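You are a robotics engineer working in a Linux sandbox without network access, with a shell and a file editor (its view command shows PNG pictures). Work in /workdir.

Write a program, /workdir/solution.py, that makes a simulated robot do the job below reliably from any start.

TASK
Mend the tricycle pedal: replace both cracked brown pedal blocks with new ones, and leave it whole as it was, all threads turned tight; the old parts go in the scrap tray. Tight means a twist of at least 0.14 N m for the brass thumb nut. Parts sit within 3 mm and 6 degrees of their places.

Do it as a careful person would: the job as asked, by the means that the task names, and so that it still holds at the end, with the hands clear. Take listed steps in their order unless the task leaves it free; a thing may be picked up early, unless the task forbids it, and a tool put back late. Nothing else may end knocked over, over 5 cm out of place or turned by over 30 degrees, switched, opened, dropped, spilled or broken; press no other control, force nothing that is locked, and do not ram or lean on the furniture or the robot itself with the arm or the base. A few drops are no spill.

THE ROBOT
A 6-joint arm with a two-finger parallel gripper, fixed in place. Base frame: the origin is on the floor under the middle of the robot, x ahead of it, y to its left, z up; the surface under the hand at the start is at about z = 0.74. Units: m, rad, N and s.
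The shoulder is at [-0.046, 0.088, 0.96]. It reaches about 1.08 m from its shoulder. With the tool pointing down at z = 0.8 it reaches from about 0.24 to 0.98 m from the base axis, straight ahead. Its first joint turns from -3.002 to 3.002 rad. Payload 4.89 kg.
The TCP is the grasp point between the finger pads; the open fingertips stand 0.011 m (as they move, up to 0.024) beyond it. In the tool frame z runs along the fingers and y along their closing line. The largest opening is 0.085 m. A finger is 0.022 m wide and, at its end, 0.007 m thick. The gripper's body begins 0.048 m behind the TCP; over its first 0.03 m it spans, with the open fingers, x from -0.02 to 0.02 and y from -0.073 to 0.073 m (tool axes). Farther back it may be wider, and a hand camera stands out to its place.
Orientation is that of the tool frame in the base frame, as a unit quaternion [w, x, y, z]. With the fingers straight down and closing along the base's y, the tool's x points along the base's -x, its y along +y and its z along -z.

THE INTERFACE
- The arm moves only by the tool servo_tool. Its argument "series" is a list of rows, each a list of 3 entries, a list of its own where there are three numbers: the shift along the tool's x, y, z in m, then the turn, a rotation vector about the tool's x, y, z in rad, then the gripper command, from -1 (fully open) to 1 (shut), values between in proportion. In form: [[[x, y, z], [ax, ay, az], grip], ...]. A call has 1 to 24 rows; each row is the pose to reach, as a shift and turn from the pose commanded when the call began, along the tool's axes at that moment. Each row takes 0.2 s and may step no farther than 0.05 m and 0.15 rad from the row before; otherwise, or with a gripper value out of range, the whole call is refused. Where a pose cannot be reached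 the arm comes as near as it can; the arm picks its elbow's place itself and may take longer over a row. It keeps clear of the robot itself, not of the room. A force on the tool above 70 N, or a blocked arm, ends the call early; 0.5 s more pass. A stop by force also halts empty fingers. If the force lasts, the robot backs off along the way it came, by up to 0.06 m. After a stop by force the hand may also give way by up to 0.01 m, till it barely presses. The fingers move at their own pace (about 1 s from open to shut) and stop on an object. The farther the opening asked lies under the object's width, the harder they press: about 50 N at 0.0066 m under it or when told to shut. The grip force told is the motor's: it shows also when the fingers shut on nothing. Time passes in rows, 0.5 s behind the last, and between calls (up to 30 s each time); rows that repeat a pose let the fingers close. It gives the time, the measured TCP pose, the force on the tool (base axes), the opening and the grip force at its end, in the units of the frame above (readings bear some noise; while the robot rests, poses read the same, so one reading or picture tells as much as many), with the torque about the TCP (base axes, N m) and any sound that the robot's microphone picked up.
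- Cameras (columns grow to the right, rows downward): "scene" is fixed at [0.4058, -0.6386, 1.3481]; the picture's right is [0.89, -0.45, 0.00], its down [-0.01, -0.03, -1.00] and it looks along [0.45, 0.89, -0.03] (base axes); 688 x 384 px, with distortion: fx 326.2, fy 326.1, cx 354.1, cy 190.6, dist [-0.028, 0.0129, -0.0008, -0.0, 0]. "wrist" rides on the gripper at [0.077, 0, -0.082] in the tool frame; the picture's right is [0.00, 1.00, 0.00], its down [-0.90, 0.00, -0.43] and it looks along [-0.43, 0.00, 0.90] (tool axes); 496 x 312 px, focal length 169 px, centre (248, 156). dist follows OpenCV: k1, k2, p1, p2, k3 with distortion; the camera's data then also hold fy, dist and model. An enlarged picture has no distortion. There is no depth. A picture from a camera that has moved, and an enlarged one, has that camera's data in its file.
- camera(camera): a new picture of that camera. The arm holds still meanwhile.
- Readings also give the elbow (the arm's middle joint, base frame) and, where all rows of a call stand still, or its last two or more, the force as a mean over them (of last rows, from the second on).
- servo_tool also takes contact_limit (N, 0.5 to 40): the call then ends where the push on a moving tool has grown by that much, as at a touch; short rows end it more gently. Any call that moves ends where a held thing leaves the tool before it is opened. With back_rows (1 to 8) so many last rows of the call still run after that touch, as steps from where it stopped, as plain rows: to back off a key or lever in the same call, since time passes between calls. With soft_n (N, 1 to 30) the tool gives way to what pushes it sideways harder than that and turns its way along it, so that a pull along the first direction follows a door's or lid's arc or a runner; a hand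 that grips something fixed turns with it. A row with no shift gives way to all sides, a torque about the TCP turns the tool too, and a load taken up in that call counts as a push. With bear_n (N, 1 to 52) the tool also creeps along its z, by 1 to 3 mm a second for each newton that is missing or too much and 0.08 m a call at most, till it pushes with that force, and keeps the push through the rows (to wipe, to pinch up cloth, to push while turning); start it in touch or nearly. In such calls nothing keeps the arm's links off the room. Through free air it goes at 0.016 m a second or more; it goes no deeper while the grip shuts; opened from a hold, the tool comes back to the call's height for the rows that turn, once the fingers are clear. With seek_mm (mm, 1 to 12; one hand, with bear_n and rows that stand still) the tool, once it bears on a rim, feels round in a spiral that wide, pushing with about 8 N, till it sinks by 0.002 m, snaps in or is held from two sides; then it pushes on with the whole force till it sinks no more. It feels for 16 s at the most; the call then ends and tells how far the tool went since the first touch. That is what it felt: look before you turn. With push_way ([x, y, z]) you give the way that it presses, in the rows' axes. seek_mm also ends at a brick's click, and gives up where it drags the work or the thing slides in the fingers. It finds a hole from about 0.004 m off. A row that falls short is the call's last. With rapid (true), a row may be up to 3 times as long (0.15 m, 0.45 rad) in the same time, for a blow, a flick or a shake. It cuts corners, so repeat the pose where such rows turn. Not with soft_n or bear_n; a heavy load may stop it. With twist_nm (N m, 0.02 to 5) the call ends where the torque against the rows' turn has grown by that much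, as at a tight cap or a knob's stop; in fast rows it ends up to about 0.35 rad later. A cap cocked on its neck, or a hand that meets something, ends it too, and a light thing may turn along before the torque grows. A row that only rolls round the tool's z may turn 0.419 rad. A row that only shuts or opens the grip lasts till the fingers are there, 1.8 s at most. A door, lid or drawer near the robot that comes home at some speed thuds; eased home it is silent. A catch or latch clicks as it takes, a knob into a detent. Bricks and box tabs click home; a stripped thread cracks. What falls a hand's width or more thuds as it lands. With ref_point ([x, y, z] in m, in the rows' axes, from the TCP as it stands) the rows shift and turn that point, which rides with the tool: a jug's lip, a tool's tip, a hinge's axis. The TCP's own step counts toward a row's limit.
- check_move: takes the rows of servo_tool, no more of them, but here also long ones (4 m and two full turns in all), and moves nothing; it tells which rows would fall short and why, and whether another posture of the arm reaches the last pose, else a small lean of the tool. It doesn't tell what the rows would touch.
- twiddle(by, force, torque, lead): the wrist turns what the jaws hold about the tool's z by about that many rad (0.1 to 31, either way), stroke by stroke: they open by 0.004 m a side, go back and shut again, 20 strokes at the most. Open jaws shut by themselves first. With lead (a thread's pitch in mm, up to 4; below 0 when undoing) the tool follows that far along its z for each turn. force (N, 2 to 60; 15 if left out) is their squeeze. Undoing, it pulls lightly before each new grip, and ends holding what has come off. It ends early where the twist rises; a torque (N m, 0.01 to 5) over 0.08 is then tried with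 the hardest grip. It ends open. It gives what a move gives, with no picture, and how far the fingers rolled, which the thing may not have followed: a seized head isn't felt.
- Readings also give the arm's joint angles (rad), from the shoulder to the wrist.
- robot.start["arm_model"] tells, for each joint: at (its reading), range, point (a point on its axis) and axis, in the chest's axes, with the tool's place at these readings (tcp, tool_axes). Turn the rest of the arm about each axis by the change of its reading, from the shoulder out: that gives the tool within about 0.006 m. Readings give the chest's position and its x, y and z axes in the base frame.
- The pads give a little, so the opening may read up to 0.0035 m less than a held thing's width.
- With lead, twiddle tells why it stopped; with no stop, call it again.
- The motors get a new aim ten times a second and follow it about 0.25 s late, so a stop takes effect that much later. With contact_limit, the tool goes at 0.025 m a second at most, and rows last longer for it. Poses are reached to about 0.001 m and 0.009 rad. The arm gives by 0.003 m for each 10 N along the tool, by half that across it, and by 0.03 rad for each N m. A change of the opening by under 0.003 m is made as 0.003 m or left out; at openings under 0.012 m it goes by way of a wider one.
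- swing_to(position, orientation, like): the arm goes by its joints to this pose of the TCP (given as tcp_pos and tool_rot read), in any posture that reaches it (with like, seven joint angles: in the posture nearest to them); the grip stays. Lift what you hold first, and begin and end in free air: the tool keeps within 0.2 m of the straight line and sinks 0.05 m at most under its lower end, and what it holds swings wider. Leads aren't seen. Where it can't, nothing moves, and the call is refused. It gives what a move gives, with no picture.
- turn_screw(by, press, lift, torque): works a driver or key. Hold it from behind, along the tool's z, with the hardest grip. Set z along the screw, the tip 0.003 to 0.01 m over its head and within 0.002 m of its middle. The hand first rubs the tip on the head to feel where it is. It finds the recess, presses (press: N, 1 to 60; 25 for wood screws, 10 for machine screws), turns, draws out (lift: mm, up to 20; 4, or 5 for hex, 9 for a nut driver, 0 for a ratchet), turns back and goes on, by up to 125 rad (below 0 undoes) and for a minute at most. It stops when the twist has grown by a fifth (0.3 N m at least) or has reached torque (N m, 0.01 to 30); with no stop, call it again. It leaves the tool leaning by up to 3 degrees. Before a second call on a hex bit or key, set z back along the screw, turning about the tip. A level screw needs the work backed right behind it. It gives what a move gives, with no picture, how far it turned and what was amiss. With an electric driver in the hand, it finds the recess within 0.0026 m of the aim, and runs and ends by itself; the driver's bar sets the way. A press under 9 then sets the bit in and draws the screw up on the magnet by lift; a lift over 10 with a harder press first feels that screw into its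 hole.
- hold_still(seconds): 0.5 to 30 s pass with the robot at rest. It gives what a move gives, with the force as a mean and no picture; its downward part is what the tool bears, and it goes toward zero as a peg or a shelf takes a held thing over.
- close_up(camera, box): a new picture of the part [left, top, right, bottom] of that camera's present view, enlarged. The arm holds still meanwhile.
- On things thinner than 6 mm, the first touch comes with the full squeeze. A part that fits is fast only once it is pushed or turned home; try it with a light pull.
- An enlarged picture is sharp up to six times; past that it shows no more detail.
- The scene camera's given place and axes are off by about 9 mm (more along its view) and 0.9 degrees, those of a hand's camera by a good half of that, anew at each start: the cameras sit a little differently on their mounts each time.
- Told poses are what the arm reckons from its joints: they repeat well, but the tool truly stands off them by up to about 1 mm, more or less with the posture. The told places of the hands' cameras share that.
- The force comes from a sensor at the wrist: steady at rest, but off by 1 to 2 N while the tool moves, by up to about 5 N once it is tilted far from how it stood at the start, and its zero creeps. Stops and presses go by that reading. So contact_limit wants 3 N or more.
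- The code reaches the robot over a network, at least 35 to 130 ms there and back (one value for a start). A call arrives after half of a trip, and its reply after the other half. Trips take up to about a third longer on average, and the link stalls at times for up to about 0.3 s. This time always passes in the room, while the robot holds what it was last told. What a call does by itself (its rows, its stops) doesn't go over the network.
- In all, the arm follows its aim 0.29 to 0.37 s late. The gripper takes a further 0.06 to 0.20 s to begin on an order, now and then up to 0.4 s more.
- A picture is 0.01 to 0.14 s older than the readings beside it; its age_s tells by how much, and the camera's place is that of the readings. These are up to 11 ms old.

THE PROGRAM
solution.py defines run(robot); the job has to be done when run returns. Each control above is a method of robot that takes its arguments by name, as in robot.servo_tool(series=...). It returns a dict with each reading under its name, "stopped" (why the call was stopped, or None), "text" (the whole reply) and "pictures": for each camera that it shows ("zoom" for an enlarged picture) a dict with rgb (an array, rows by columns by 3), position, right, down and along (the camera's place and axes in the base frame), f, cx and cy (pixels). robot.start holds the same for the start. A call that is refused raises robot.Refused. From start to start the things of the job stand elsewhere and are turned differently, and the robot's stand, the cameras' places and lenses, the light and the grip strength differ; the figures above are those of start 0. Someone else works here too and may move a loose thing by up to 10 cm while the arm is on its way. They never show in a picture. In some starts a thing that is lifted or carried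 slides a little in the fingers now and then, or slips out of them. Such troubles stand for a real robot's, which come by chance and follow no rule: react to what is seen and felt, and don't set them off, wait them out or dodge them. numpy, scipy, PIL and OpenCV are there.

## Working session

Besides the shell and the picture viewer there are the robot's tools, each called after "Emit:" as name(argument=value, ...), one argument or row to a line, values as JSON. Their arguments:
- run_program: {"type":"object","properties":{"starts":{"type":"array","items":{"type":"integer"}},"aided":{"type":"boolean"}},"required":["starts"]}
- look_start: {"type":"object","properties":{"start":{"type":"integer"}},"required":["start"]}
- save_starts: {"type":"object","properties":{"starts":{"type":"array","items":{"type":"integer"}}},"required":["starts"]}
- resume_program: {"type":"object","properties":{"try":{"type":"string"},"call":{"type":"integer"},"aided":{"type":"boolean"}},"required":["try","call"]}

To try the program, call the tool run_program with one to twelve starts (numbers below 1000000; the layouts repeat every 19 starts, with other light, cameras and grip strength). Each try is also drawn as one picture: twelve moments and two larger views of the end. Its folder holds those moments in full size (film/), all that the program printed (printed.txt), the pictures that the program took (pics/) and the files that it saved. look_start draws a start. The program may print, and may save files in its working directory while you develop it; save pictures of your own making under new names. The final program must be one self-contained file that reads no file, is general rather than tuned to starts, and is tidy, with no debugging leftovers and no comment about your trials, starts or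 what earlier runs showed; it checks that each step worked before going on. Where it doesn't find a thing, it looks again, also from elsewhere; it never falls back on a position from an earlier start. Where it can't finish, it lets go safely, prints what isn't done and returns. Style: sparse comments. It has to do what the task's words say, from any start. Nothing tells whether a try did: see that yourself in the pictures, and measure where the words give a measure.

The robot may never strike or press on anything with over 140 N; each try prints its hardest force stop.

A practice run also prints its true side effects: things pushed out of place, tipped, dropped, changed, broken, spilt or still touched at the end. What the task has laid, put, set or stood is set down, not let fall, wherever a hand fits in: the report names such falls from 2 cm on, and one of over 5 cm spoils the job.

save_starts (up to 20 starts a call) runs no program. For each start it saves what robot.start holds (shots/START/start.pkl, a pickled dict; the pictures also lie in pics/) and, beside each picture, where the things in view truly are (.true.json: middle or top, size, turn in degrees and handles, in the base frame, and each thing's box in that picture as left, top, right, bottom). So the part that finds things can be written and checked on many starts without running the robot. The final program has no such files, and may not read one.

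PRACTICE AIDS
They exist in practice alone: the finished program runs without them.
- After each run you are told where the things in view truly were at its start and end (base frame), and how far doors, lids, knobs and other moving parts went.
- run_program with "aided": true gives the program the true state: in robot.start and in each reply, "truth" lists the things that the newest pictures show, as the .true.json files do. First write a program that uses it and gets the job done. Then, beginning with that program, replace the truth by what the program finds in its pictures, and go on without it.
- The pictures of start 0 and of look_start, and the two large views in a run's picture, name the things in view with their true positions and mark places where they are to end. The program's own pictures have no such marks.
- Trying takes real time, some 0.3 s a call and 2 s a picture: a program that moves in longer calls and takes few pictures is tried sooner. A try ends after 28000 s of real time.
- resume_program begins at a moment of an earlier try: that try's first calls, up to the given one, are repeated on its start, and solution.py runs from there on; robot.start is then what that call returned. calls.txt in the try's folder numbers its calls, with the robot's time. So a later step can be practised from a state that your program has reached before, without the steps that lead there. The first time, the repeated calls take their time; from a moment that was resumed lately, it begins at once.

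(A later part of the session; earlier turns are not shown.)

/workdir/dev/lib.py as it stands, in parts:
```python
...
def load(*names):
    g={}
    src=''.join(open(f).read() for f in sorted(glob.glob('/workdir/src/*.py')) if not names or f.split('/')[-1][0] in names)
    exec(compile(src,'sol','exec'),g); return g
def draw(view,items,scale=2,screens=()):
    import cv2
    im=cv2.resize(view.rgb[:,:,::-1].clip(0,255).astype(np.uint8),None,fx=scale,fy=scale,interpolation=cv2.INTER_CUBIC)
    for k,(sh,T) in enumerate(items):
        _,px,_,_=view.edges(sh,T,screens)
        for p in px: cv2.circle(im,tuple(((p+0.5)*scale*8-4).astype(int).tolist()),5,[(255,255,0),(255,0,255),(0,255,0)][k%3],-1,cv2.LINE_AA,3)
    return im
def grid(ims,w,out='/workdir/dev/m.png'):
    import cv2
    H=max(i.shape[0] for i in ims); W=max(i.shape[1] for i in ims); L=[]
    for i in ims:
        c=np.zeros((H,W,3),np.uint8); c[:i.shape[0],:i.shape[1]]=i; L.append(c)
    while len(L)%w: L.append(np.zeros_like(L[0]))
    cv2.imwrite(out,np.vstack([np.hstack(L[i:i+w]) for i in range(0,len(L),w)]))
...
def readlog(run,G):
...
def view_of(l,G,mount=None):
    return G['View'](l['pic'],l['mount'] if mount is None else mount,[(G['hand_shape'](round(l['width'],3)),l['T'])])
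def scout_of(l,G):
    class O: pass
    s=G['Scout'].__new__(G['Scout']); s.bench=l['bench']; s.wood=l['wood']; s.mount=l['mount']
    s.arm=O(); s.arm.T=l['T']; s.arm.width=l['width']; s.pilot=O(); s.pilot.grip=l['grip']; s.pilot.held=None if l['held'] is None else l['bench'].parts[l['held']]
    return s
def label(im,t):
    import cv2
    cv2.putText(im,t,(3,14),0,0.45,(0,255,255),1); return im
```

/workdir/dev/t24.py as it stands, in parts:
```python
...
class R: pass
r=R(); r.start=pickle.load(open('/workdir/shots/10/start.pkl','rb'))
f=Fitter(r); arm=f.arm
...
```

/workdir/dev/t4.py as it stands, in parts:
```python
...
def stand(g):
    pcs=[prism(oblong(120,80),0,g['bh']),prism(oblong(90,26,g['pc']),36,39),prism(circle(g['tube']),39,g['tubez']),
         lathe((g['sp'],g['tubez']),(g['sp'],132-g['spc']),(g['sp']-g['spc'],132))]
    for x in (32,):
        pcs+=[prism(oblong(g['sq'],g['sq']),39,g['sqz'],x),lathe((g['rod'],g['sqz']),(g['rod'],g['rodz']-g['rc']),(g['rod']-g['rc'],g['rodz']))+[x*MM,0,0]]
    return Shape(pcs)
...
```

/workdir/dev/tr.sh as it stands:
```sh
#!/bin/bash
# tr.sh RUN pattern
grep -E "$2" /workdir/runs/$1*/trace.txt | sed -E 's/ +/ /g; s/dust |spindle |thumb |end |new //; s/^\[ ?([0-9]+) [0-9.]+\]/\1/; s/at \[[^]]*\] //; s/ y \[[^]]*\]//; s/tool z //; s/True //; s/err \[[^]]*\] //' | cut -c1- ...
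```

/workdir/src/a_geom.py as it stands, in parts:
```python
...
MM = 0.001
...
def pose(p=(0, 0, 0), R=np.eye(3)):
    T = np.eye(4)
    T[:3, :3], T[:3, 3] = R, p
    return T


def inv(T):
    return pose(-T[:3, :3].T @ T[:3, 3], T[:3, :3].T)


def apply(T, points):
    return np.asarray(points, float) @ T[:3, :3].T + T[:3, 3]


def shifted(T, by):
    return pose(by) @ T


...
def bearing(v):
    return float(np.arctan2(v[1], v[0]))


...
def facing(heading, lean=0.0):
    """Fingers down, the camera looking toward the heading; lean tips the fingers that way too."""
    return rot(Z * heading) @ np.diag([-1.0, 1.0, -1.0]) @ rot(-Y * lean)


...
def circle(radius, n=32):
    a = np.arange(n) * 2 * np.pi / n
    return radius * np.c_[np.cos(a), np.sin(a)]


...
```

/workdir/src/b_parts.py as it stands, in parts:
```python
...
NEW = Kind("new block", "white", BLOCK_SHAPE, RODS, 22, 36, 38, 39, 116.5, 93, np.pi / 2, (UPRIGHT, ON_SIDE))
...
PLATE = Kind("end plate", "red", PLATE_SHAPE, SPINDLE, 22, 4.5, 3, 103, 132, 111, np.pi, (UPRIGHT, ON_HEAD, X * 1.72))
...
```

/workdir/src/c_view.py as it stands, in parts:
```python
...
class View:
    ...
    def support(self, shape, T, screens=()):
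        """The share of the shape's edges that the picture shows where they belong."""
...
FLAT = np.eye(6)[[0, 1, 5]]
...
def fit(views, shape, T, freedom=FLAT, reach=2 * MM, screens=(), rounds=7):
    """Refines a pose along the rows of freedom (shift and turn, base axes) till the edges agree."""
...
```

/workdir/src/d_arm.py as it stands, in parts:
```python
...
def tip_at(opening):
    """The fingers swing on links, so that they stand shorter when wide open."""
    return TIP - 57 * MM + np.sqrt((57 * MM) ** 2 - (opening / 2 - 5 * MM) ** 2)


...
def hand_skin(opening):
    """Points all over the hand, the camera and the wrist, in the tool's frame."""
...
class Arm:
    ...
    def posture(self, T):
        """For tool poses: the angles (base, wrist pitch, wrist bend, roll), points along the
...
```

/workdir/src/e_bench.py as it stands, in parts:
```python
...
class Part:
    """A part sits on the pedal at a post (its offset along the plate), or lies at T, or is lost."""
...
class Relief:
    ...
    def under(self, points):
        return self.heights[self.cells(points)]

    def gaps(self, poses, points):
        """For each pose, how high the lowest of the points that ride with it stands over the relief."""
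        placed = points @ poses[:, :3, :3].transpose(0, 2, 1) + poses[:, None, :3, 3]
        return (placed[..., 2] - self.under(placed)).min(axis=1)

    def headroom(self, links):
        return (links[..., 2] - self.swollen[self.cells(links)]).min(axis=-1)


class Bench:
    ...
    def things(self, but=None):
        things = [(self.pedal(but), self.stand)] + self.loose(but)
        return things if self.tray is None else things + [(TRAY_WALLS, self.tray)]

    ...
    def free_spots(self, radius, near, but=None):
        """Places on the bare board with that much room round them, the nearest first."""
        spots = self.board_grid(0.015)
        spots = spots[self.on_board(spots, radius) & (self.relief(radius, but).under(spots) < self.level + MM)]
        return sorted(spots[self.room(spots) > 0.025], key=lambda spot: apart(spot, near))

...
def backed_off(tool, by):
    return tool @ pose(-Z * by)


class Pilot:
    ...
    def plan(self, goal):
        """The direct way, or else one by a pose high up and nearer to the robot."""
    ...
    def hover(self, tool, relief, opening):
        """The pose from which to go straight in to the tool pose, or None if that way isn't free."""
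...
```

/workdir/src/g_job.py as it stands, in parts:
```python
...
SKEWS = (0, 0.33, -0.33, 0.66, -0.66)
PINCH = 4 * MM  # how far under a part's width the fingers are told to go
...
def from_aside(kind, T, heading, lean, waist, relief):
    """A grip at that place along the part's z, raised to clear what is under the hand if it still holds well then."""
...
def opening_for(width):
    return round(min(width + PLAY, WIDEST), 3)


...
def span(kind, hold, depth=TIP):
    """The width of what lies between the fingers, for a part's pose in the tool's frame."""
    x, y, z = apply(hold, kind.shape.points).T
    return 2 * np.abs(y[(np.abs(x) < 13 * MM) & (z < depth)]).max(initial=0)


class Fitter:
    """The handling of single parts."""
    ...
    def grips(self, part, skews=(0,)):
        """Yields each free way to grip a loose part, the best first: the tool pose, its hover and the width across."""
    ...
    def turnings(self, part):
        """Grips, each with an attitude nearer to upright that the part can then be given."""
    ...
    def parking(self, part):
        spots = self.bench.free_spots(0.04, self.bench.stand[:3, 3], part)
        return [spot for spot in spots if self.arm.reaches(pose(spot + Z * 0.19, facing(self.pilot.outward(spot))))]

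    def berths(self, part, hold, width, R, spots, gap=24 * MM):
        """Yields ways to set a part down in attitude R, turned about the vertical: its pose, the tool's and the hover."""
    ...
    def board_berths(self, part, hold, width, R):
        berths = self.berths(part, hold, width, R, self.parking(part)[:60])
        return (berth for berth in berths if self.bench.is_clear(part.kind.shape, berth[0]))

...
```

Emit:
run_program(
  starts=[10,19,20,21,22,31,32,34],
  aided=true,
)

```text
start 10: the program ran to its end; ended at 753 s after 466 calls; force stops 0; side effects: none; picture: runs/029_start10/film.png
truly, at the start (base frame, m): new white pedal block middle [0.744, 0.793, 0.751], turned -173.0 degrees; new white pedal block middle [0.785, 0.705, 0.781], turned 123.0 degrees; red end plate middle [0.715, 0.45, 0.858], turned -90.0 degrees; brass thumb nut middle [0.715, 0.418, 0.865], turned -90.0 degrees; black dust cap middle [0.715, 0.45, 0.88], turned -90.0 degrees; cracked brown pedal block middle [0.715, 0.482, 0.82], turned -90.0 degrees; cracked brown pedal block middle [0.715, 0.418, 0.82], turned -90.0 degrees; scrap tray top [0.79, 0.245, 0.753], turned -90.0 degrees
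truly, at the end (base frame, m): new white pedal block middle [0.744, 0.793, 0.751], turned -173.0 degrees; new white pedal block middle [0.716, 0.483, 0.82], turned 180.0 degrees; red end plate middle [0.673, 0.617, 0.755], turned -90.0 degrees; nylon spindle bush middle [0.703, 0.347, 0.757], turned -90.0 degrees; brass thumb nut middle [0.808, 0.392, 0.759], turned -30.0 degrees; brass thumb nut middle [0.717, 0.557, 0.759], turned 64.0 degrees; black dust cap middle [0.807, 0.453, 0.757], turned -90.0 degrees; cracked brown pedal block middle [0.789, 0.275, 0.785], turned -90.0 degrees; cracked brown pedal block middle [0.791, 0.214, 0.785], turned -90.0 degrees; scrap tray top [0.79, 0.245, 0.753], turned -90.0 degrees; pedal stand middle [0.716, 0.451, 0.815], turned -90.0 degrees; pedal board middle [0.78, 0.45, 0.749], turned -90.0 degrees; scrap tray middle [0.79, 0.245, 0.763], turned -90.0 degrees; pedal leaflet middle [1.042, 0.459, 0.873], turned -89.0 degrees
Stopped: the new block lies where the hand can't get at it. Not done: fit the new block; fit the end plate; fit the thumb nut; fit the thumb nut; fit the spindle bush; fi
[ 466  753.1] cpu 39 pictures 66

start 19: the program ran to its end; ended at 1235 s after 766 calls; force stops 0; side effects: none; picture: runs/029_start19/film.png
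truly, at the start (base frame, m): new white pedal block middle [0.181, 0.806, 0.781], turned -137.0 degrees; new white pedal block middle [0.076, 0.912, 0.781], turned 166.0 degrees; red end plate middle [0.258, 0.682, 0.858], turned -45.0 degrees; nylon spindle bush middle [0.258, 0.682, 0.863], turned -45.0 degrees; brass thumb nut middle [0.235, 0.705, 0.865], turned -45.0 degrees; brass thumb nut middle [0.281, 0.66, 0.865], turned -45.0 degrees; black dust cap middle [0.258, 0.682, 0.88], turned -45.0 degrees; cracked brown pedal block middle [0.235, 0.705, 0.82], turned -45.0 degrees; cracked brown pedal block middle [0.281, 0.66, 0.82], turned -45.0 degrees; scrap tray top [0.456, 0.59, 0.753], turned -45.0 degrees; scrap tray middle [0.456, 0.59, 0.763], turned -45.0 degrees; pedal stand middle [0.258, 0.682, 0.815], turned -45.0 degrees; pedal board middle [0.304, 0.728, 0.749], turned -45.0 degrees
truly, at the end (base frame, m): new white pedal block middle [0.281, 0.66, 0.82], turned -45.0 degrees; new white pedal block middle [0.235, 0.706, 0.82], turned -135.0 degrees; red end plate middle [0.258, 0.683, 0.858], turned -45.0 degrees; nylon spindle bush middle [0.258, 0.683, 0.863], turned -2.0 degrees; brass thumb nut middle [0.281, 0.66, 0.865], turned -153.0 degrees; black dust cap middle [0.258, 0.683, 0.88], turned -16.0 degrees; cracked brown pedal block middle [0.478, 0.57, 0.785], turned -45.0 degrees; cracked brown pedal block middle [0.435, 0.611, 0.785], turned -45.0 degrees; scrap tray top [0.456, 0.591, 0.753], turned -45.0 degrees; scrap tray middle [0.456, 0.591, 0.763], turned -45.0 degrees; pedal stand middle [0.258, 0.683, 0.815], turned -45.0 degrees; pedal board middle [0.304, 0.729, 0.749], turned -45.0 degrees; pedal leaflet middle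 [0.488, 0.912, 0.873], turned -45.0 degrees; yellow duster middle [0.702, 0.314, 0.76], its own corners [[0.72, 0.377, 0.741], [0.802, 0.35, 0.741], [0.686, 0.335, 0.787], [0.608, 0.325, 0.741]], 21% lying open
Trying again: nothing between the fingers
The pedal is mended.
[ 766 1234.9] cpu 43 pictures 90

start 20: the program ran to its end; ended at 1446 s after 875 calls; force stops 0; side effects: none; picture: runs/029_start20/film.png
truly, at the start (base frame, m): new white pedal block middle [0.578, -0.638, 0.781], turned -136.0 degrees; new white pedal block middle [0.625, -0.531, 0.781], turned -97.0 degrees; red end plate middle [0.45, -0.615, 0.858], turned -180.0 degrees; nylon spindle bush middle [0.45, -0.615, 0.863], turned 180.0 degrees; brass thumb nut middle [0.482, -0.615, 0.865], turned -180.0 degrees; brass thumb nut middle [0.418, -0.615, 0.865], turned -180.0 degrees; black dust cap middle [0.45, -0.615, 0.88], turned 180.0 degrees; cracked brown pedal block middle [0.482, -0.615, 0.82], turned 180.0 degrees; cracked brown pedal block middle [0.418, -0.615, 0.82], turned 180.0 degrees; scrap tray top [0.245, -0.69, 0.753], turned 180.0 degrees
truly, at the end (base frame, m): new white pedal block middle [0.482, -0.615, 0.82], turned -90.0 degrees; new white pedal block middle [0.417, -0.615, 0.82], turned -90.0 degrees; red end plate middle [0.449, -0.616, 0.858], turned 0.0 degrees; nylon spindle bush middle [0.45, -0.616, 0.863], turned -131.0 degrees; brass thumb nut middle [0.482, -0.615, 0.865], turned -157.0 degrees; brass thumb nut middle [0.418, -0.615, 0.865], turned -101.0 degrees; black dust cap middle [0.45, -0.615, 0.88], turned -131.0 degrees; cracked brown pedal block middle [0.216, -0.689, 0.785], turned 180.0 degrees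; cracked brown pedal block middle [0.274, -0.69, 0.785], turned 180.0 degrees; scrap tray top [0.245, -0.69, 0.753], turned -180.0 degrees; scrap tray middle [0.245, -0.69, 0.763], turned -180.0 degrees; pedal stand middle [0.45, -0.615, 0.815], turned 180.0 degrees; pedal board middle [0.45, -0.68, 0.749], turned -180.0 degrees; pedal leaflet middle [0.45, -0.94, 0.873], turned 180.0 degrees; yellow duster middle [-0.124, -0.668, 0.76], its own corners [[-0.093, -0.725, 0.741], [-0.17, -0.764, 0.741], [-0.098, -0.672, 0.787], [-0.05, -0.61, 0.741]], 21% lying open
Trying again: nothing between the fingers
Trying again: nothing between the fingers
Trying again: nothing between the fingers
The pedal is mended.
[ 875 1446.0] cpu 52 pictures 110

start 21: the program ran to its end; ended at 1385 s after 889 calls; force stops 0; side effects: none; picture: runs/029_start21/film.png
truly, at the start (base frame, m): new white pedal block middle [0.016, 0.924, 0.781], turned -43.0 degrees; new white pedal block middle [0.022, 0.828, 0.781], turned -53.0 degrees; red end plate middle [0.152, 0.718, 0.858], turned -45.0 degrees; nylon spindle bush middle [0.152, 0.718, 0.863], turned -45.0 degrees; brass thumb nut middle [0.129, 0.74, 0.865], turned -45.0 degrees; brass thumb nut middle [0.175, 0.695, 0.865], turned -45.0 degrees; black dust cap middle [0.152, 0.718, 0.88], turned -45.0 degrees; cracked brown pedal block middle [0.129, 0.74, 0.82], turned -45.0 degrees; cracked brown pedal block middle [0.175, 0.695, 0.82], turned -45.0 degrees; scrap tray top [0.35, 0.626, 0.753], turned -45.0 degrees; pedal stand middle [0.152, 0.718, 0.815], turned -45.0 degrees; pedal board middle [0.198, 0.764, 0.749], turned -45.0 degrees
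truly, at the end (base frame, m): new white pedal block middle [0.13, 0.742, 0.82], turned -46.0 degrees; new white pedal block middle [0.175, 0.696, 0.82], turned -46.0 degrees; red end plate middle [0.153, 0.72, 0.858], turned 135.0 degrees; nylon spindle bush middle [0.153, 0.719, 0.863], turned 23.0 degrees; brass thumb nut middle [0.13, 0.742, 0.865], turned -160.0 degrees; brass thumb nut middle [0.175, 0.696, 0.865], turned -162.0 degrees; black dust cap middle [0.153, 0.719, 0.88], turned -20.0 degrees; cracked brown pedal block middle [0.371, 0.605, 0.785], turned -46.0 degrees; cracked brown pedal block middle [0.33, 0.648, 0.785], turned -45.0 degrees; scrap tray top [0.35, 0.626, 0.753], turned -45.0 degrees; scrap tray middle [0.35, 0.626, 0.763], turned -45.0 degrees; pedal stand middle [0.153, 0.719, 0.815], turned -45.0 degrees; pedal board middle [0.198, 0.764, 0.749], turned -45.0 degrees; pedal leaflet middle [0.382, 0.947, 0.873], turned -45.0 degrees; yellow duster middle [0.595, 0.349, 0.76], its own corners [[0.614, 0.412, 0.741], [0.696, 0.385, 0.741], [0.58, 0.37, 0.787], [0.502, 0.361, 0.741]], 21% lying open
The pedal is mended.
[ 889 1385.3] cpu 36 pictures 87

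start 22: the program ran to its end; ended at 1461 s after 996 calls; force stops 0; side effects: none; picture: runs/029_start22/film.png
truly, at the start (base frame, m): new white pedal block middle [0.149, 0.753, 0.781], turned 18.0 degrees; new white pedal block middle [0.124, 0.962, 0.751], turned -44.0 degrees; red end plate middle [0.329, 0.682, 0.858], turned -45.0 degrees; nylon spindle bush middle [0.329, 0.682, 0.863], turned -45.0 degrees; brass thumb nut middle [0.306, 0.705, 0.865], turned -45.0 degrees; brass thumb nut middle [0.351, 0.66, 0.865], turned -45.0 degrees; black dust cap middle [0.329, 0.682, 0.88], turned -45.0 degrees; cracked brown pedal block middle [0.306, 0.705, 0.82], turned -45.0 degrees; cracked brown pedal block middle [0.351, 0.66, 0.82], turned -45.0 degrees; scrap tray top [0.527, 0.59, 0.753], turned -45.0 degrees; scrap tray middle [0.527, 0.59, 0.763], turned -45.0 degrees; pedal stand middle [0.329, 0.682, 0.815], turned -45.0 degrees
truly, at the end (base frame, m): new white pedal block middle [0.35, 0.66, 0.82], turned 45.0 degrees; new white pedal block middle [0.305, 0.705, 0.82], turned 135.0 degrees; red end plate middle [0.327, 0.682, 0.858], turned -47.0 degrees; brass thumb nut middle [0.35, 0.66, 0.865], turned 101.0 degrees; brass thumb nut middle [0.305, 0.705, 0.865], turned -171.0 degrees; black dust cap middle [0.327, 0.682, 0.88], turned -20.0 degrees; cracked brown pedal block middle [0.547, 0.568, 0.785], turned -45.0 degrees; cracked brown pedal block middle [0.504, 0.611, 0.785], turned -45.0 degrees; scrap tray top [0.526, 0.591, 0.753], turned -45.0 degrees; scrap tray middle [0.526, 0.591, 0.763], turned -45.0 degrees; pedal stand middle [0.327, 0.682, 0.815], turned -45.0 degrees; pedal board middle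 [0.374, 0.728, 0.749], turned -45.0 degrees; pedal leaflet middle [0.558, 0.912, 0.873], turned -45.0 degrees; yellow duster middle [0.772, 0.314, 0.76], its own corners [[0.791, 0.377, 0.741], [0.873, 0.35, 0.741], [0.757, 0.335, 0.787], [0.679, 0.325, 0.741]], 21% lying open
Trying again: the end plate won't go on
The pedal is mended.
[ 996 1461.4] cpu 46 pictures 103

start 31: the program ran to its end; ended at 982 s after 669 calls; force stops 0; side effects: pedal plate is still touched; picture: runs/029_start31/film.png
truly, at the start (base frame, m): new white pedal block middle [0.13, 0.725, 0.781], turned -108.0 degrees; new white pedal block middle [0.088, 0.877, 0.781], turned 32.0 degrees; red end plate middle [0.223, 0.647, 0.858], turned -45.0 degrees; brass thumb nut middle [0.2, 0.67, 0.865], turned -45.0 degrees; brass thumb nut middle [0.245, 0.624, 0.865], turned -45.0 degrees; black dust cap middle [0.223, 0.647, 0.88], turned -45.0 degrees; cracked brown pedal block middle [0.2, 0.67, 0.82], turned -45.0 degrees; cracked brown pedal block middle [0.245, 0.624, 0.82], turned -45.0 degrees; scrap tray top [0.421, 0.555, 0.753], turned -45.0 degrees
truly, at the end (base frame, m): new white pedal block middle [0.245, 0.625, 0.82], turned -45.0 degrees; new white pedal block middle [0.2, 0.67, 0.82], turned 44.0 degrees; red end plate middle [0.108, 0.725, 0.881], turned -35.0 degrees; nylon spindle bush middle [0.288, 0.565, 0.757], turned -45.0 degrees; brass thumb nut middle [0.329, 0.65, 0.759], turned -14.0 degrees; brass thumb nut middle [0.225, 0.756, 0.759], turned 4.0 degrees; black dust cap middle [0.288, 0.714, 0.757], turned -45.0 degrees; cracked brown pedal block middle [0.443, 0.534, 0.785], turned -45.0 degrees; cracked brown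 pedal block middle [0.4, 0.576, 0.785], turned -45.0 degrees; scrap tray top [0.421, 0.555, 0.753], turned -45.0 degrees; pedal stand middle [0.223, 0.647, 0.815], turned -45.0 degrees; pedal board middle [0.269, 0.693, 0.749], turned -45.0 degrees; scrap tray middle [0.421, 0.555, 0.763], turned -45.0 degrees; pedal leaflet middle [0.462, 0.877, 0.873], turned -45.0 degrees
Trying again: the end plate won't go on
Stopped: no room to set the end plate down. Not done: fit the end plate; fit the thumb nut; fit the thumb nut; fit the spindle bush; fit the dust cap; see that an old blo
[ 669  981.6] cpu 40 pictures 91

start 32: the program ran to its end; ended at 1435 s after 893 calls; force stops 0; side effects: none; picture: runs/029_start32/film.png
truly, at the start (base frame, m): new white pedal block middle [0.076, 0.908, 0.781], turned -139.0 degrees; new white pedal block middle [0.122, 0.864, 0.781], turned 120.0 degrees; red end plate middle [0.223, 0.647, 0.858], turned -45.0 degrees; nylon spindle bush middle [0.223, 0.647, 0.863], turned -45.0 degrees; brass thumb nut middle [0.2, 0.67, 0.865], turned -45.0 degrees; brass thumb nut middle [0.245, 0.624, 0.865], turned -45.0 degrees; black dust cap middle [0.223, 0.647, 0.88], turned -45.0 degrees; cracked brown pedal block middle [0.2, 0.67, 0.82], turned -45.0 degrees; cracked brown pedal block middle [0.245, 0.624, 0.82], turned -45.0 degrees; scrap tray top [0.421, 0.555, 0.753], turned -45.0 degrees; scrap tray middle [0.421, 0.555, 0.763], turned -45.0 degrees; pedal stand middle [0.223, 0.647, 0.815], turned -45.0 degrees; pedal board middle [0.269, 0.693, 0.749], turned -45.0 degrees
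truly, at the end (base frame, m): new white pedal block middle [0.245, 0.625, 0.82], turned -45.0 degrees; new white pedal block middle [0.201, 0.671, 0.82], turned 135.0 degrees; red end plate middle [0.223, 0.648, 0.858], turned 135.0 degrees; nylon spindle bush middle [0.223, 0.648, 0.863], turned -7.0 degrees; brass thumb nut middle [0.246, 0.625, 0.865], turned 9.0 degrees; black dust cap middle [0.223, 0.648, 0.88], turned -23.0 degrees; cracked brown pedal block middle [0.4, 0.577, 0.785], turned -45.0 degrees; cracked brown pedal block middle [0.443, 0.534, 0.785], turned -45.0 degrees; scrap tray top [0.421, 0.555, 0.753], turned -45.0 degrees; scrap tray middle [0.421, 0.555, 0.763], turned -45.0 degrees; pedal stand middle [0.223, 0.648, 0.815], turned -45.0 degrees; pedal board middle [0.269, 0.693, 0.749], turned -45.0 degrees; pedal leaflet middle [0.448, 0.892, 0.873], turned -45.0 degrees; yellow duster middle [0.666, 0.279, 0.76], its own corners [[0.684, 0.341, 0.741], [0.767, 0.314, 0.741], [0.651, 0.299, 0.787], [0.573, 0.29, 0.741]], 21% lying open
Trying again: nothing between the fingers
Trying again: nothing between the fingers
The pedal is mended.
[ 893 1435.4] cpu 57 pictures 106

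start 34: the program ran to its end; ended at 2041 s after 1601 calls; force stops 0; side effects: pedal plate is still touched; picture: runs/029_start34/film.png
truly, at the start (base frame, m): new white pedal block middle [0.081, 0.776, 0.781], turned 102.0 degrees; new white pedal block middle [0.022, 0.777, 0.781], turned -113.0 degrees; red end plate middle [0.187, 0.682, 0.858], turned -45.0 degrees; nylon spindle bush middle [0.187, 0.682, 0.863], turned -45.0 degrees; brass thumb nut middle [0.165, 0.705, 0.865], turned -45.0 degrees; brass thumb nut middle [0.21, 0.66, 0.865], turned -45.0 degrees; black dust cap middle [0.187, 0.682, 0.88], turned -45.0 degrees; cracked brown pedal block middle [0.165, 0.705, 0.82], turned -45.0 degrees; cracked brown pedal block middle [0.21, 0.66, 0.82], turned -45.0 degrees; scrap tray top [0.385, 0.59, 0.753], turned -45.0 degrees; scrap tray middle [0.385, 0.59, 0.763], turned -45.0 degrees
truly, at the end (base frame, m): new white pedal block middle [0.21, 0.66, 0.82], turned 135.0 degrees; new white pedal block middle [0.164, 0.706, 0.82], turned -45.0 degrees; red end plate middle [0.187, 0.681, 0.872], turned 140.0 degrees; nylon spindle bush middle [0.252, 0.601, 0.757], turned -45.0 degrees; brass thumb nut middle [0.293, 0.686, 0.759], turned -11.0 degrees; cracked brown pedal block middle [0.407, 0.569, 0.785], turned -45.0 degrees; cracked brown pedal block middle [0.364, 0.611, 0.785], turned -45.0 degrees; scrap tray top [0.385, 0.591, 0.753], turned -45.0 degrees; pedal stand middle [0.187, 0.683, 0.815], turned -45.0 degrees; pedal board middle [0.233, 0.729, 0.749], turned -45.0 degrees; scrap tray middle [0.385, 0.591, 0.763], turned -45.0 degrees; pedal leaflet middle [0.407, 0.933, 0.873], turned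 -46.0 degrees
stride)[1:], contact_limit=limit)
               ~~~~~~~~~~~~~~~~^^^^^^^^^^^^^^^^^^^^^^^^^^^^^^^^^^^^^^^^^^^^^^^^^^^^^
  File "solution.py", line 591, in run_through
    self.servo([np.r_[T[:3, 3], rotvec(T[:3, :3])] for T in steps], **options)
    ~~~~~~~~~~^^^^^^^^^^^^^^^^^^^^^^^^^^^^^^^^^^^^^^^^^^^^^^^^^^^^^^^^^^^^^^^^
  File "solution.py", line 585, in servo
    self.note(self.robot.servo_tool(series=series, **options))
              ~~~~~~~~~~~~~~~~~~~~~^^^^^^^^^^^^^^^^^^^^^^^^^^
  File "solution.py", line 1791, in call
    if STATE['call'] > 1600: raise KeyError('dev limit')
                             ^^^^^^^^^^^^^^^^^^^^^^^^^^^
KeyError: 'dev limit'
[1601 2039.3] cpu 67 pictures 113
```

```bash
cd /workdir/dev; cat > t25.py <<'E'
from lib import *
G=load(); globals().update(G)
ims=[]
for run in sys.argv[1:]:
    L=readlog(run,G)
    for l in L:
        sc=scout_of(l,G)
        if l['who'][-1]=='pedal_in_place' and sc.pilot.held is not None and sc.pilot.held.kind is PLATE:
            v=view_of(l,G); T=l['T']@l['grip']
            tr=[t for t in l['truth'] if 'red end' in t['name']]
            U=fit([v],PLATE.shape,T,FLAT,3*MM)
            print(run,l['call'],'w',l['width'],'grip yaw',round(np.degrees(bearing(l['grip'][:3,0]))),'assumed',round(np.degrees(bearing(T[:3,0])),1),'fit',round(np.degrees(bearing(U[:3,0])),1),((U-T)[:2,3]*1000).round(1),round(v.support(PLATE.shape,U),2),[(t['yaw'],t['tilt'],((t['centre']-apply(T,PLATE.shape.middle))*1000).round(1)) for t in tr])
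            ims.append(label(draw(v,[(PLATE.shape,T)],0.9),f"{run} c{l['call']}"))
grid(ims[:9],3)
E
python t25.py 029_start31 029_start22 028_start0 029_start34 029_start19 029_start20 029_start21 029_start32 028_start1 028_start2 028_start3 028_start6 028_start8 028_start11
```

```text
029_start31 434 w 0.0208 grip yaw 135 assumed 135.0 fit 125.8 [-0.5  0.5] 0.77 [(-54.0, 0, array([ 0.3, -0. ,  0.6]))]
029_start22 505 w 0.0207 grip yaw 113 assumed 134.8 fit 139.0 [-0.4 -0.3] 0.7 [(-41.0, 0, array([-1. ,  0.3, -0.7]))]
029_start22 711 w 0.0216 grip yaw 135 assumed 134.8 fit 134.8 [-0.6 -0. ] 0.77 [(-45.0, 0, array([-0.6,  0.8, -1.1]))]
028_start0 511 w 0.0209 grip yaw 68 assumed -45.0 fit -49.5 [0.7 0.4] 0.62 [(130.0, 0, array([-0.8, -0.6, -4.4]))]
028_start0 717 w 0.0217 grip yaw -135 assumed 135.6 fit 135.8 [-0.9 -0.7] 0.76 [(-45.0, 0, array([-0.3,  0.1, -0.3]))]
029_start34 422 w 0.0209 grip yaw 135 assumed 135.1 fit 126.0 [-0.7  0. ] 0.79 [(-54.0, 0, array([ 0.8, -0.4, -0.5]))]
029_start34 643 w 0.0209 grip yaw 113 assumed 134.9 fit 139.7 [-0.3  0.5] 0.67 [(140.0, 0, array([ 0.5, -0.8, -0.5]))]
029_start34 847 w 0.0209 grip yaw 113 assumed 135.1 fit 139.4 [-0.5  0.5] 0.67 [(139.0, 0, array([ 0.9, -0.2,  0.1]))]
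029_start34 1039 w 0.0209 grip yaw 113 assumed 134.8 fit 139.7 [-0.6  0.3] 0.67 [(140.0, 0, array([-0.1, -0.6, -0.6]))]
029_start34 1245 w 0.0209 grip yaw 113 assumed 135.1 fit 139.5 [-0.5 -0.1] 0.66 [(139.0, 0, array([ 0.8, -1.2, -0.3]))]
029_start34 1451 w 0.0209 grip yaw 113 assumed 135.0 fit 139.7 [-0.3  0.2] 0.67 [(140.0, 0, array([ 0.7, -0.4,  0.4]))]
029_start19 489 w 0.0221 grip yaw 90 assumed 135.0 fit 134.9 [-0.5  0.5] 0.67 [(-45.0, 0, array([-0.6, -0.3,  0. ]))]
029_start20 482 w 0.0221 grip yaw 90 assumed 179.8 fit 179.8 [-0.7 -0.1] 0.78 [(0.0, 1, array([-0.4, -0.2, -0.6]))]
029_start21 465 w 0.022 grip yaw 90 assumed -45.2 fit -45.1 [0.6 0.7] 0.83 [(135.0, 0, array([ 0.6,  0.4, -0.2]))]
029_start32 456 w 0.0219 grip yaw -90 assumed 135.3 fit 135.2 [0.8 0.4] 0.77 [(135.0, 0, array([-0.7,  0.2, -0.6]))]
028_start1 433 w 0.0216 grip yaw 135 assumed -0.0 fit -0.0 [-0.3 -0.4] 0.76 [(180.0, 0, array([ 0.2,  0.1, -0.5]))]
028_start2 457 w 0.0212 grip yaw 68 assumed -44.8 fit -45.0 [-0.1 -0.7] 0.75 [(135.0, 0, array([-0.5,  0. , -1.7]))]
028_start3 495 w 0.0221 grip yaw 23 assumed -44.9 fit -44.8 [ 0.4 -0. ] 0.76 [(135.0, 0, array([-0.1, -0.3, -0.4]))]
028_start6 456 w 0.022 grip yaw 158 assumed 89.5 fit 89.6 [-0.5  0.5] 0.81 [(-90.0, 0, array([ 0.6,  0.1, -0.8]))]
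028_start8 482 w 0.0213 grip yaw 68 assumed -45.0 fit -45.1 [0.5 0.2] 0.77 [(135.0, 0, array([0.2, 0. , 0.1]))]
028_start11 462 w 0.0219 grip yaw 158 assumed 134.8 fit 134.8 [-0.  -0.2] 0.79 [(-45.0, 0, array([0.5, 0.6, 0.1]))]
```

View /workdir/dev/m.png

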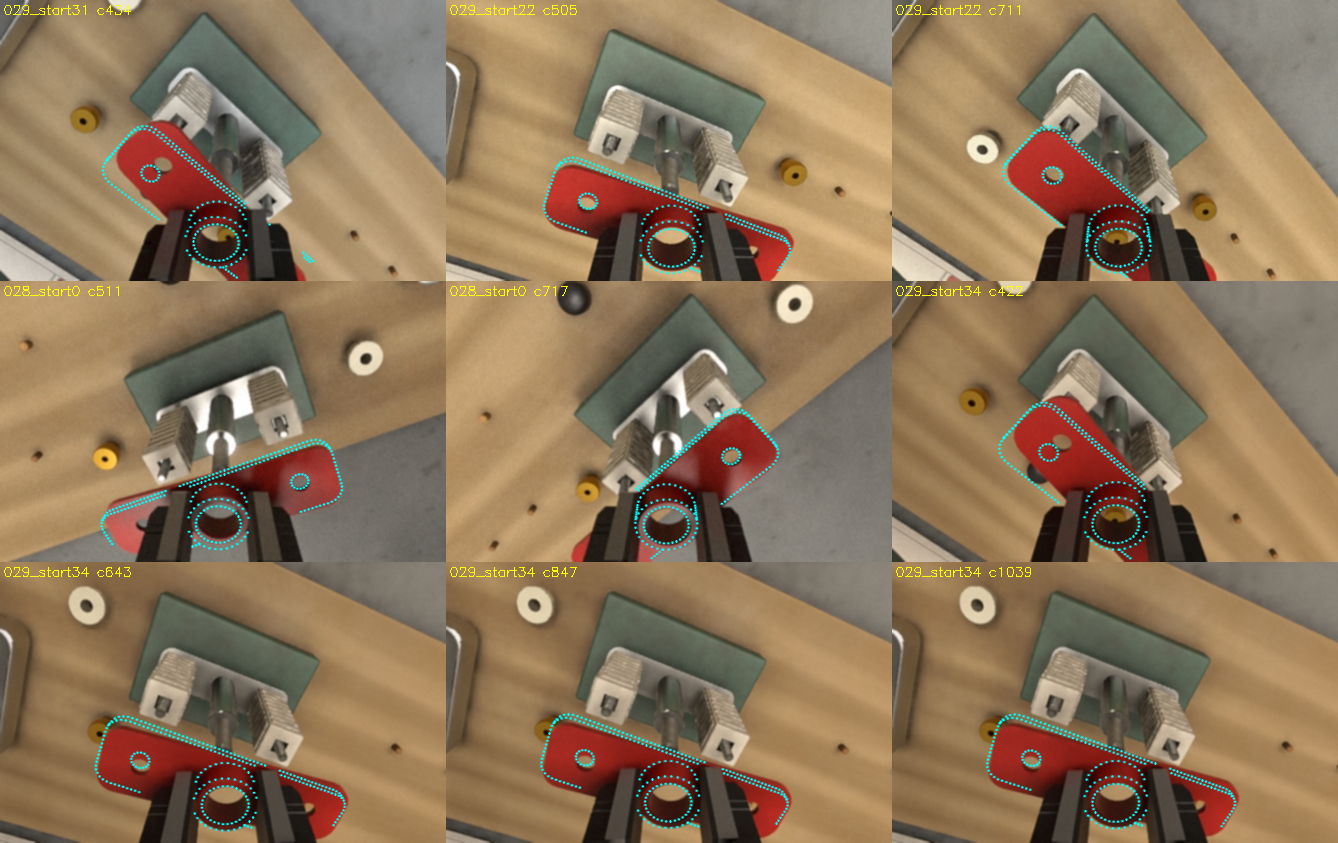

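```bash
cd /workdir/dev; ./tr.sh 029_start31 "." 130 | sed -n '/won.t go on/,$p' | head -20; cat > t26.py <<'E'
from lib import *
G=load(); globals().update(G)
class R: pass
r=R(); r.start=pickle.load(open('/workdir/shots/10/start.pkl','rb'))
f=Fitter(r); arm=f.arm
L=readlog('029_start10',G); l=L[-1]; b=l['bench']; b.seen,b.cluttered=l['cells']
f.bench=f.pilot.bench=b; arm.T=l['T']
p=[p for p in b.parts if p.kind is NEW and p.T is not None][0]
T=p.T; mid=apply(T,NEW.shape.middle); print(mid, np.degrees(bearing(T[:3,2])), b.board[:3,3],b.board_half, len(list(f.grips(p,SKEWS))))
relief=b.relief(2*MM,p)
pts=np.vstack([apply(U,s.points) for s,U in b.things(p)]); tree=cKDTree(pts)
for waist,hs in ((32,(20,26,32,38,44,50)),(16,(50,60,70,80)),(8,(50,60,70,80,90))):
  print('waist',waist)
  for h in hs:
    row=[]
    for lean in (0.5,0.57,0.65,0.79,0.92):
        tool=from_aside(NEW,T,np.radians(h),lean,waist*MM,relief); w=span(NEW,inv(tool)@T)
        a,links,res=arm.posture(tool)
        row.append(f"{res:5.2f} hr{relief.headroom(links)*1000:4.0f} d{tree.query(links)[0].min()*1000:4.0f} g{relief.gaps(tool[None],hand_skin(opening_for(w)))[0]*1000:3.0f} w{w*1000:3.0f}"+('*' if f.pilot.hover(tool,relief,opening_for(w)) is not None else ' '))
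    print(h,'|'.join(row))
E
python t26.py
```

```text
Trying again: the plate won't go on
626 looked over 0.42 0.015
Stopped: no room to set the plate down. Not done: fit the end plate; fit the thumb nut; fit the thumb nut; fit the spindle bush; f
636 looked over 0.42 0.016
646 looked over 0.42 0.015
656 looked over 0.42 0.014
666 looked over 0.42 0.015
669 cpu 40 pictures 91
[0.7447 0.7933 0.7517] 96.86399468893096 [0.7822 0.4503 0.7499] [0.3019 0.1543] 3
waist 32
20 -0.20 hr 122 d 135 g  1 w 67 |-0.20 hr 107 d 132 g  1 w 67 |-0.20 hr  90 d 129 g  1 w 67 |-0.12 hr  57 d 122 g -3 w 67 | 0.02 hr  34 d  98 g-20 w 67 
26 -0.20 hr 113 d 127 g  1 w 67 |-0.20 hr  99 d 122 g  1 w 67 |-0.20 hr  88 d 115 g  1 w 67 | 0.09 hr  65 d 111 g -3 w 67 | 0.17 hr  32 d  98 g-20 w 67 
32 -0.20 hr 110 d 119 g  1 w 66 |-0.20 hr  96 d 111 g  1 w 66 |-0.06 hr  87 d 102 g  1 w 66 | 0.18 hr  64 d  95 g -3 w 66 | 0.26 hr  31 d  92 g-20 w 66 
38 -0.20 hr 108 d 111 g  1 w 65 |-0.20 hr  94 d 101 g  1 w 65 | 0.05 hr  76 d  90 g  1 w 65 | 0.24 hr  44 d  80 g -3 w 65 | 0.31 hr  10 d  81 g-19 w 65 
44 -0.20 hr 103 d  98 g  1 w 63 |-0.20 hr  89 d  87 g  1 w 63 | 0.09 hr  71 d  75 g  1 w 63*| 0.28 hr  44 d  65 g -2 w 63 | 0.35 hr  11 d  66 g-19 w 63 
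50 -0.20 hr  23 d  89 g  1 w 60 |-0.20 hr   7 d  76 g  1 w 60 | 0.11 hr -11 d  63 g  1 w 60 | 0.28 hr -49 d  47 g-16 w 60 | 0.37 hr -68 d  51 g-19 w 60 
waist 16
50 -0.20 hr   6 d  78 g-11 w 52 | 0.12 hr  -9 d  65 g-11 w 52 | 0.26 hr -27 d  55 g-11 w 52 | 0.40 hr -48 d  46 g-18 w 52 | 0.45 hr -81 d  52 g-35 w 55 
60 -0.20 hr   9 d  71 g-10 w 43 | 0.11 hr -21 d  56 g-11 w 41 | 0.25 hr -39 d  42 g -6 w 41 | 0.39 hr -73 d  30 g-17 w 43 | 0.45 hr-107 d  35 g-34 w 43 
70 -0.20 hr   1 d  69 g  2 w 36 | 0.02 hr -13 d  54 g  2 w 36 | 0.19 hr -31 d  33 g  2 w 37 | 0.34 hr -68 d  13 g-16 w 34 | 0.39 hr-103 d  17 g-33 w 34 
80 -0.20 hr   7 d  66 g  2 w 30 |-0.20 hr  -7 d  53 g  2 w 30 | 0.04 hr -24 d  33 g  2 w 30 | 0.24 hr -47 d  12 g  1 w 29 | 0.31 hr -82 d   4 g-16 w 29 
waist 8
50  0.01 hr   6 d  74 g-11 w 53 | 0.19 hr  -9 d  62 g-11 w 53 | 0.31 hr -27 d  53 g-11 w 53 | 0.44 hr -48 d  46 g-18 w 53 | 0.49 hr -82 d  52 g-35 w 55 
60 -0.01 hr  -1 d  69 g-10 w 42 | 0.19 hr -21 d  55 g-11 w 42 | 0.31 hr -39 d  40 g-11 w 42 | 0.43 hr -73 d  33 g-17 w 42 | 0.48 hr-107 d  35 g-34 w 43 
70 -0.20 hr  -2 d  65 g-10 w 35 | 0.11 hr -16 d  47 g-11 w 34 | 0.25 hr -34 d  26 g-11 w 34 | 0.38 hr -68 d  15 g-16 w 35 | 0.43 hr-103 d  18 g-33 w 35 
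80 -0.20 hr  11 d  69 g  2 w 31 |-0.11 hr  -7 d  52 g  2 w 30 | 0.13 hr -24 d  32 g  2 w 30 | 0.28 hr -61 d   7 g-13 w 29 | 0.34 hr -96 d   2 g-30 w 29 
90 -0.20 hr  14 d  69 g  1 w 24 |-0.20 hr   1 d  57 g  1 w 24 |-0.20 hr -15 d  46 g  2 w 25 | 0.09 hr -51 d  11 g-13 w 24 | 0.16 hr -85 d   2 g-30 w 24 
```

```bash
cd /workdir/dev; sed -i '/^for waist,hs/,$d' t26.py; cat >> t26.py <<'E'
for h,lean in ((26,0.79),(32,0.79),(26,0.92)):
    middle = pose(apply(T, Z * 32*MM), facing(np.radians(h), lean)); width = span(NEW, inv(middle) @ T, 8*MM); tip=tip_at(width-PINCH)
    tool=backed_off(middle,tip-8*MM); skin=hand_skin(opening_for(width)); P=apply(tool,skin); g=P[:,2]-relief.under(P); k=g.argmin()
    print(h,lean,width,tip,g[k],skin[k],P[k],relief.under(P)[k],[round(span(NEW,inv(shifted(tool,Z*r*MM))@T,tip-2.5*MM)*1000,1) for r in (0,4,8,10,12,14)])
for g in f.grips(p,SKEWS):
    B=list(itertools.islice(f.board_berths(p,inv(g[0])@T,g[2],T[:3,:3]),30))
    def n(T):
        t=Part(NEW); t.T=T; return len(f.turnings(t))
    print(g[0][:3,2],bool(f.pilot.plan(g[1])),len(B),[n(x[0]) for x in B[:10]])
E
python t26.py
```

```text
[0.7447 0.7933 0.7517] 96.86399468893096 [0.7822 0.4503 0.7499] [0.3019 0.1543] 3
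26 0.79 0.06688866664049742 0.01729452678506438 -0.01697599674888739 [ 0.105 -0.025 -0.07 ] [0.6386 0.7137 0.7329] 0.7498782 [np.float64(66.9), np.float64(66.9), np.float64(66.9), np.float64(66.9), np.float64(66.9), np.float64(66.9)]
32 0.79 0.06626479191440257 0.017456666703762204 -0.016861875326631637 [ 0.105 -0.025 -0.07 ] [0.6474 0.703  0.733 ] 0.7498782 [np.float64(66.3), np.float64(66.3), np.float64(66.3), np.float64(66.3), np.float64(66.3), np.float64(66.3)]
26 0.92 0.06688866664049742 0.01729452678506438 -0.03369993184548847 [ 0.105 -0.025 -0.07 ] [0.6417 0.7153 0.7162] 0.7498782 [np.float64(66.9), np.float64(66.9), np.float64(66.9), np.float64(66.9), np.float64(66.9), np.float64(66.9)]
[ 0.6397  0.3089 -0.7038] True 0 []
[ 0.7165  0.3459 -0.6058] True 0 []
[ 0.4303  0.4255 -0.7961] True 0 []
```

```bash
cd /workdir/dev; sed -i '/^for h,lean in/,$d' t26.py; cat >> t26.py <<'E'
sp=f.parking(p); print(len(sp), len(b.free_spots(0.04,b.stand[:3,3],p)))
for g in f.grips(p,SKEWS):
    print(g[0][:3,0].round(2),len(list(f.berths(p,inv(g[0])@T,g[2],T[:3,:3],sp))))
def px(P): return tuple(((np.array([0.95-P[1],1.0-P[0]]))*1000).round().astype(int).tolist())
im=np.zeros((450,900,3),np.uint8)
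for c,s,k in zip(b.cells,b.seen,b.cluttered): cv2.circle(im,px(c),2,(0,0,200) if k else (90,90,90) if s else (30,30,30),-1)
for s in sp: cv2.circle(im,px(s),3,(0,255,0),-1)
for sh,U in b.things():
    for q in apply(U,sh.points): cv2.circle(im,px(q),0,(255,255,0),-1)
cv2.imwrite('m.png',im)
E
python t26.py
```

```text
[0.7447 0.7933 0.7517] 96.86399468893096 [0.7822 0.4503 0.7499] [0.3019 0.1543] 3
5 92
[0.63 0.31 0.71] 0
[0.55 0.26 0.8 ] 0
[-0.57 -0.56 -0.61] 0
```

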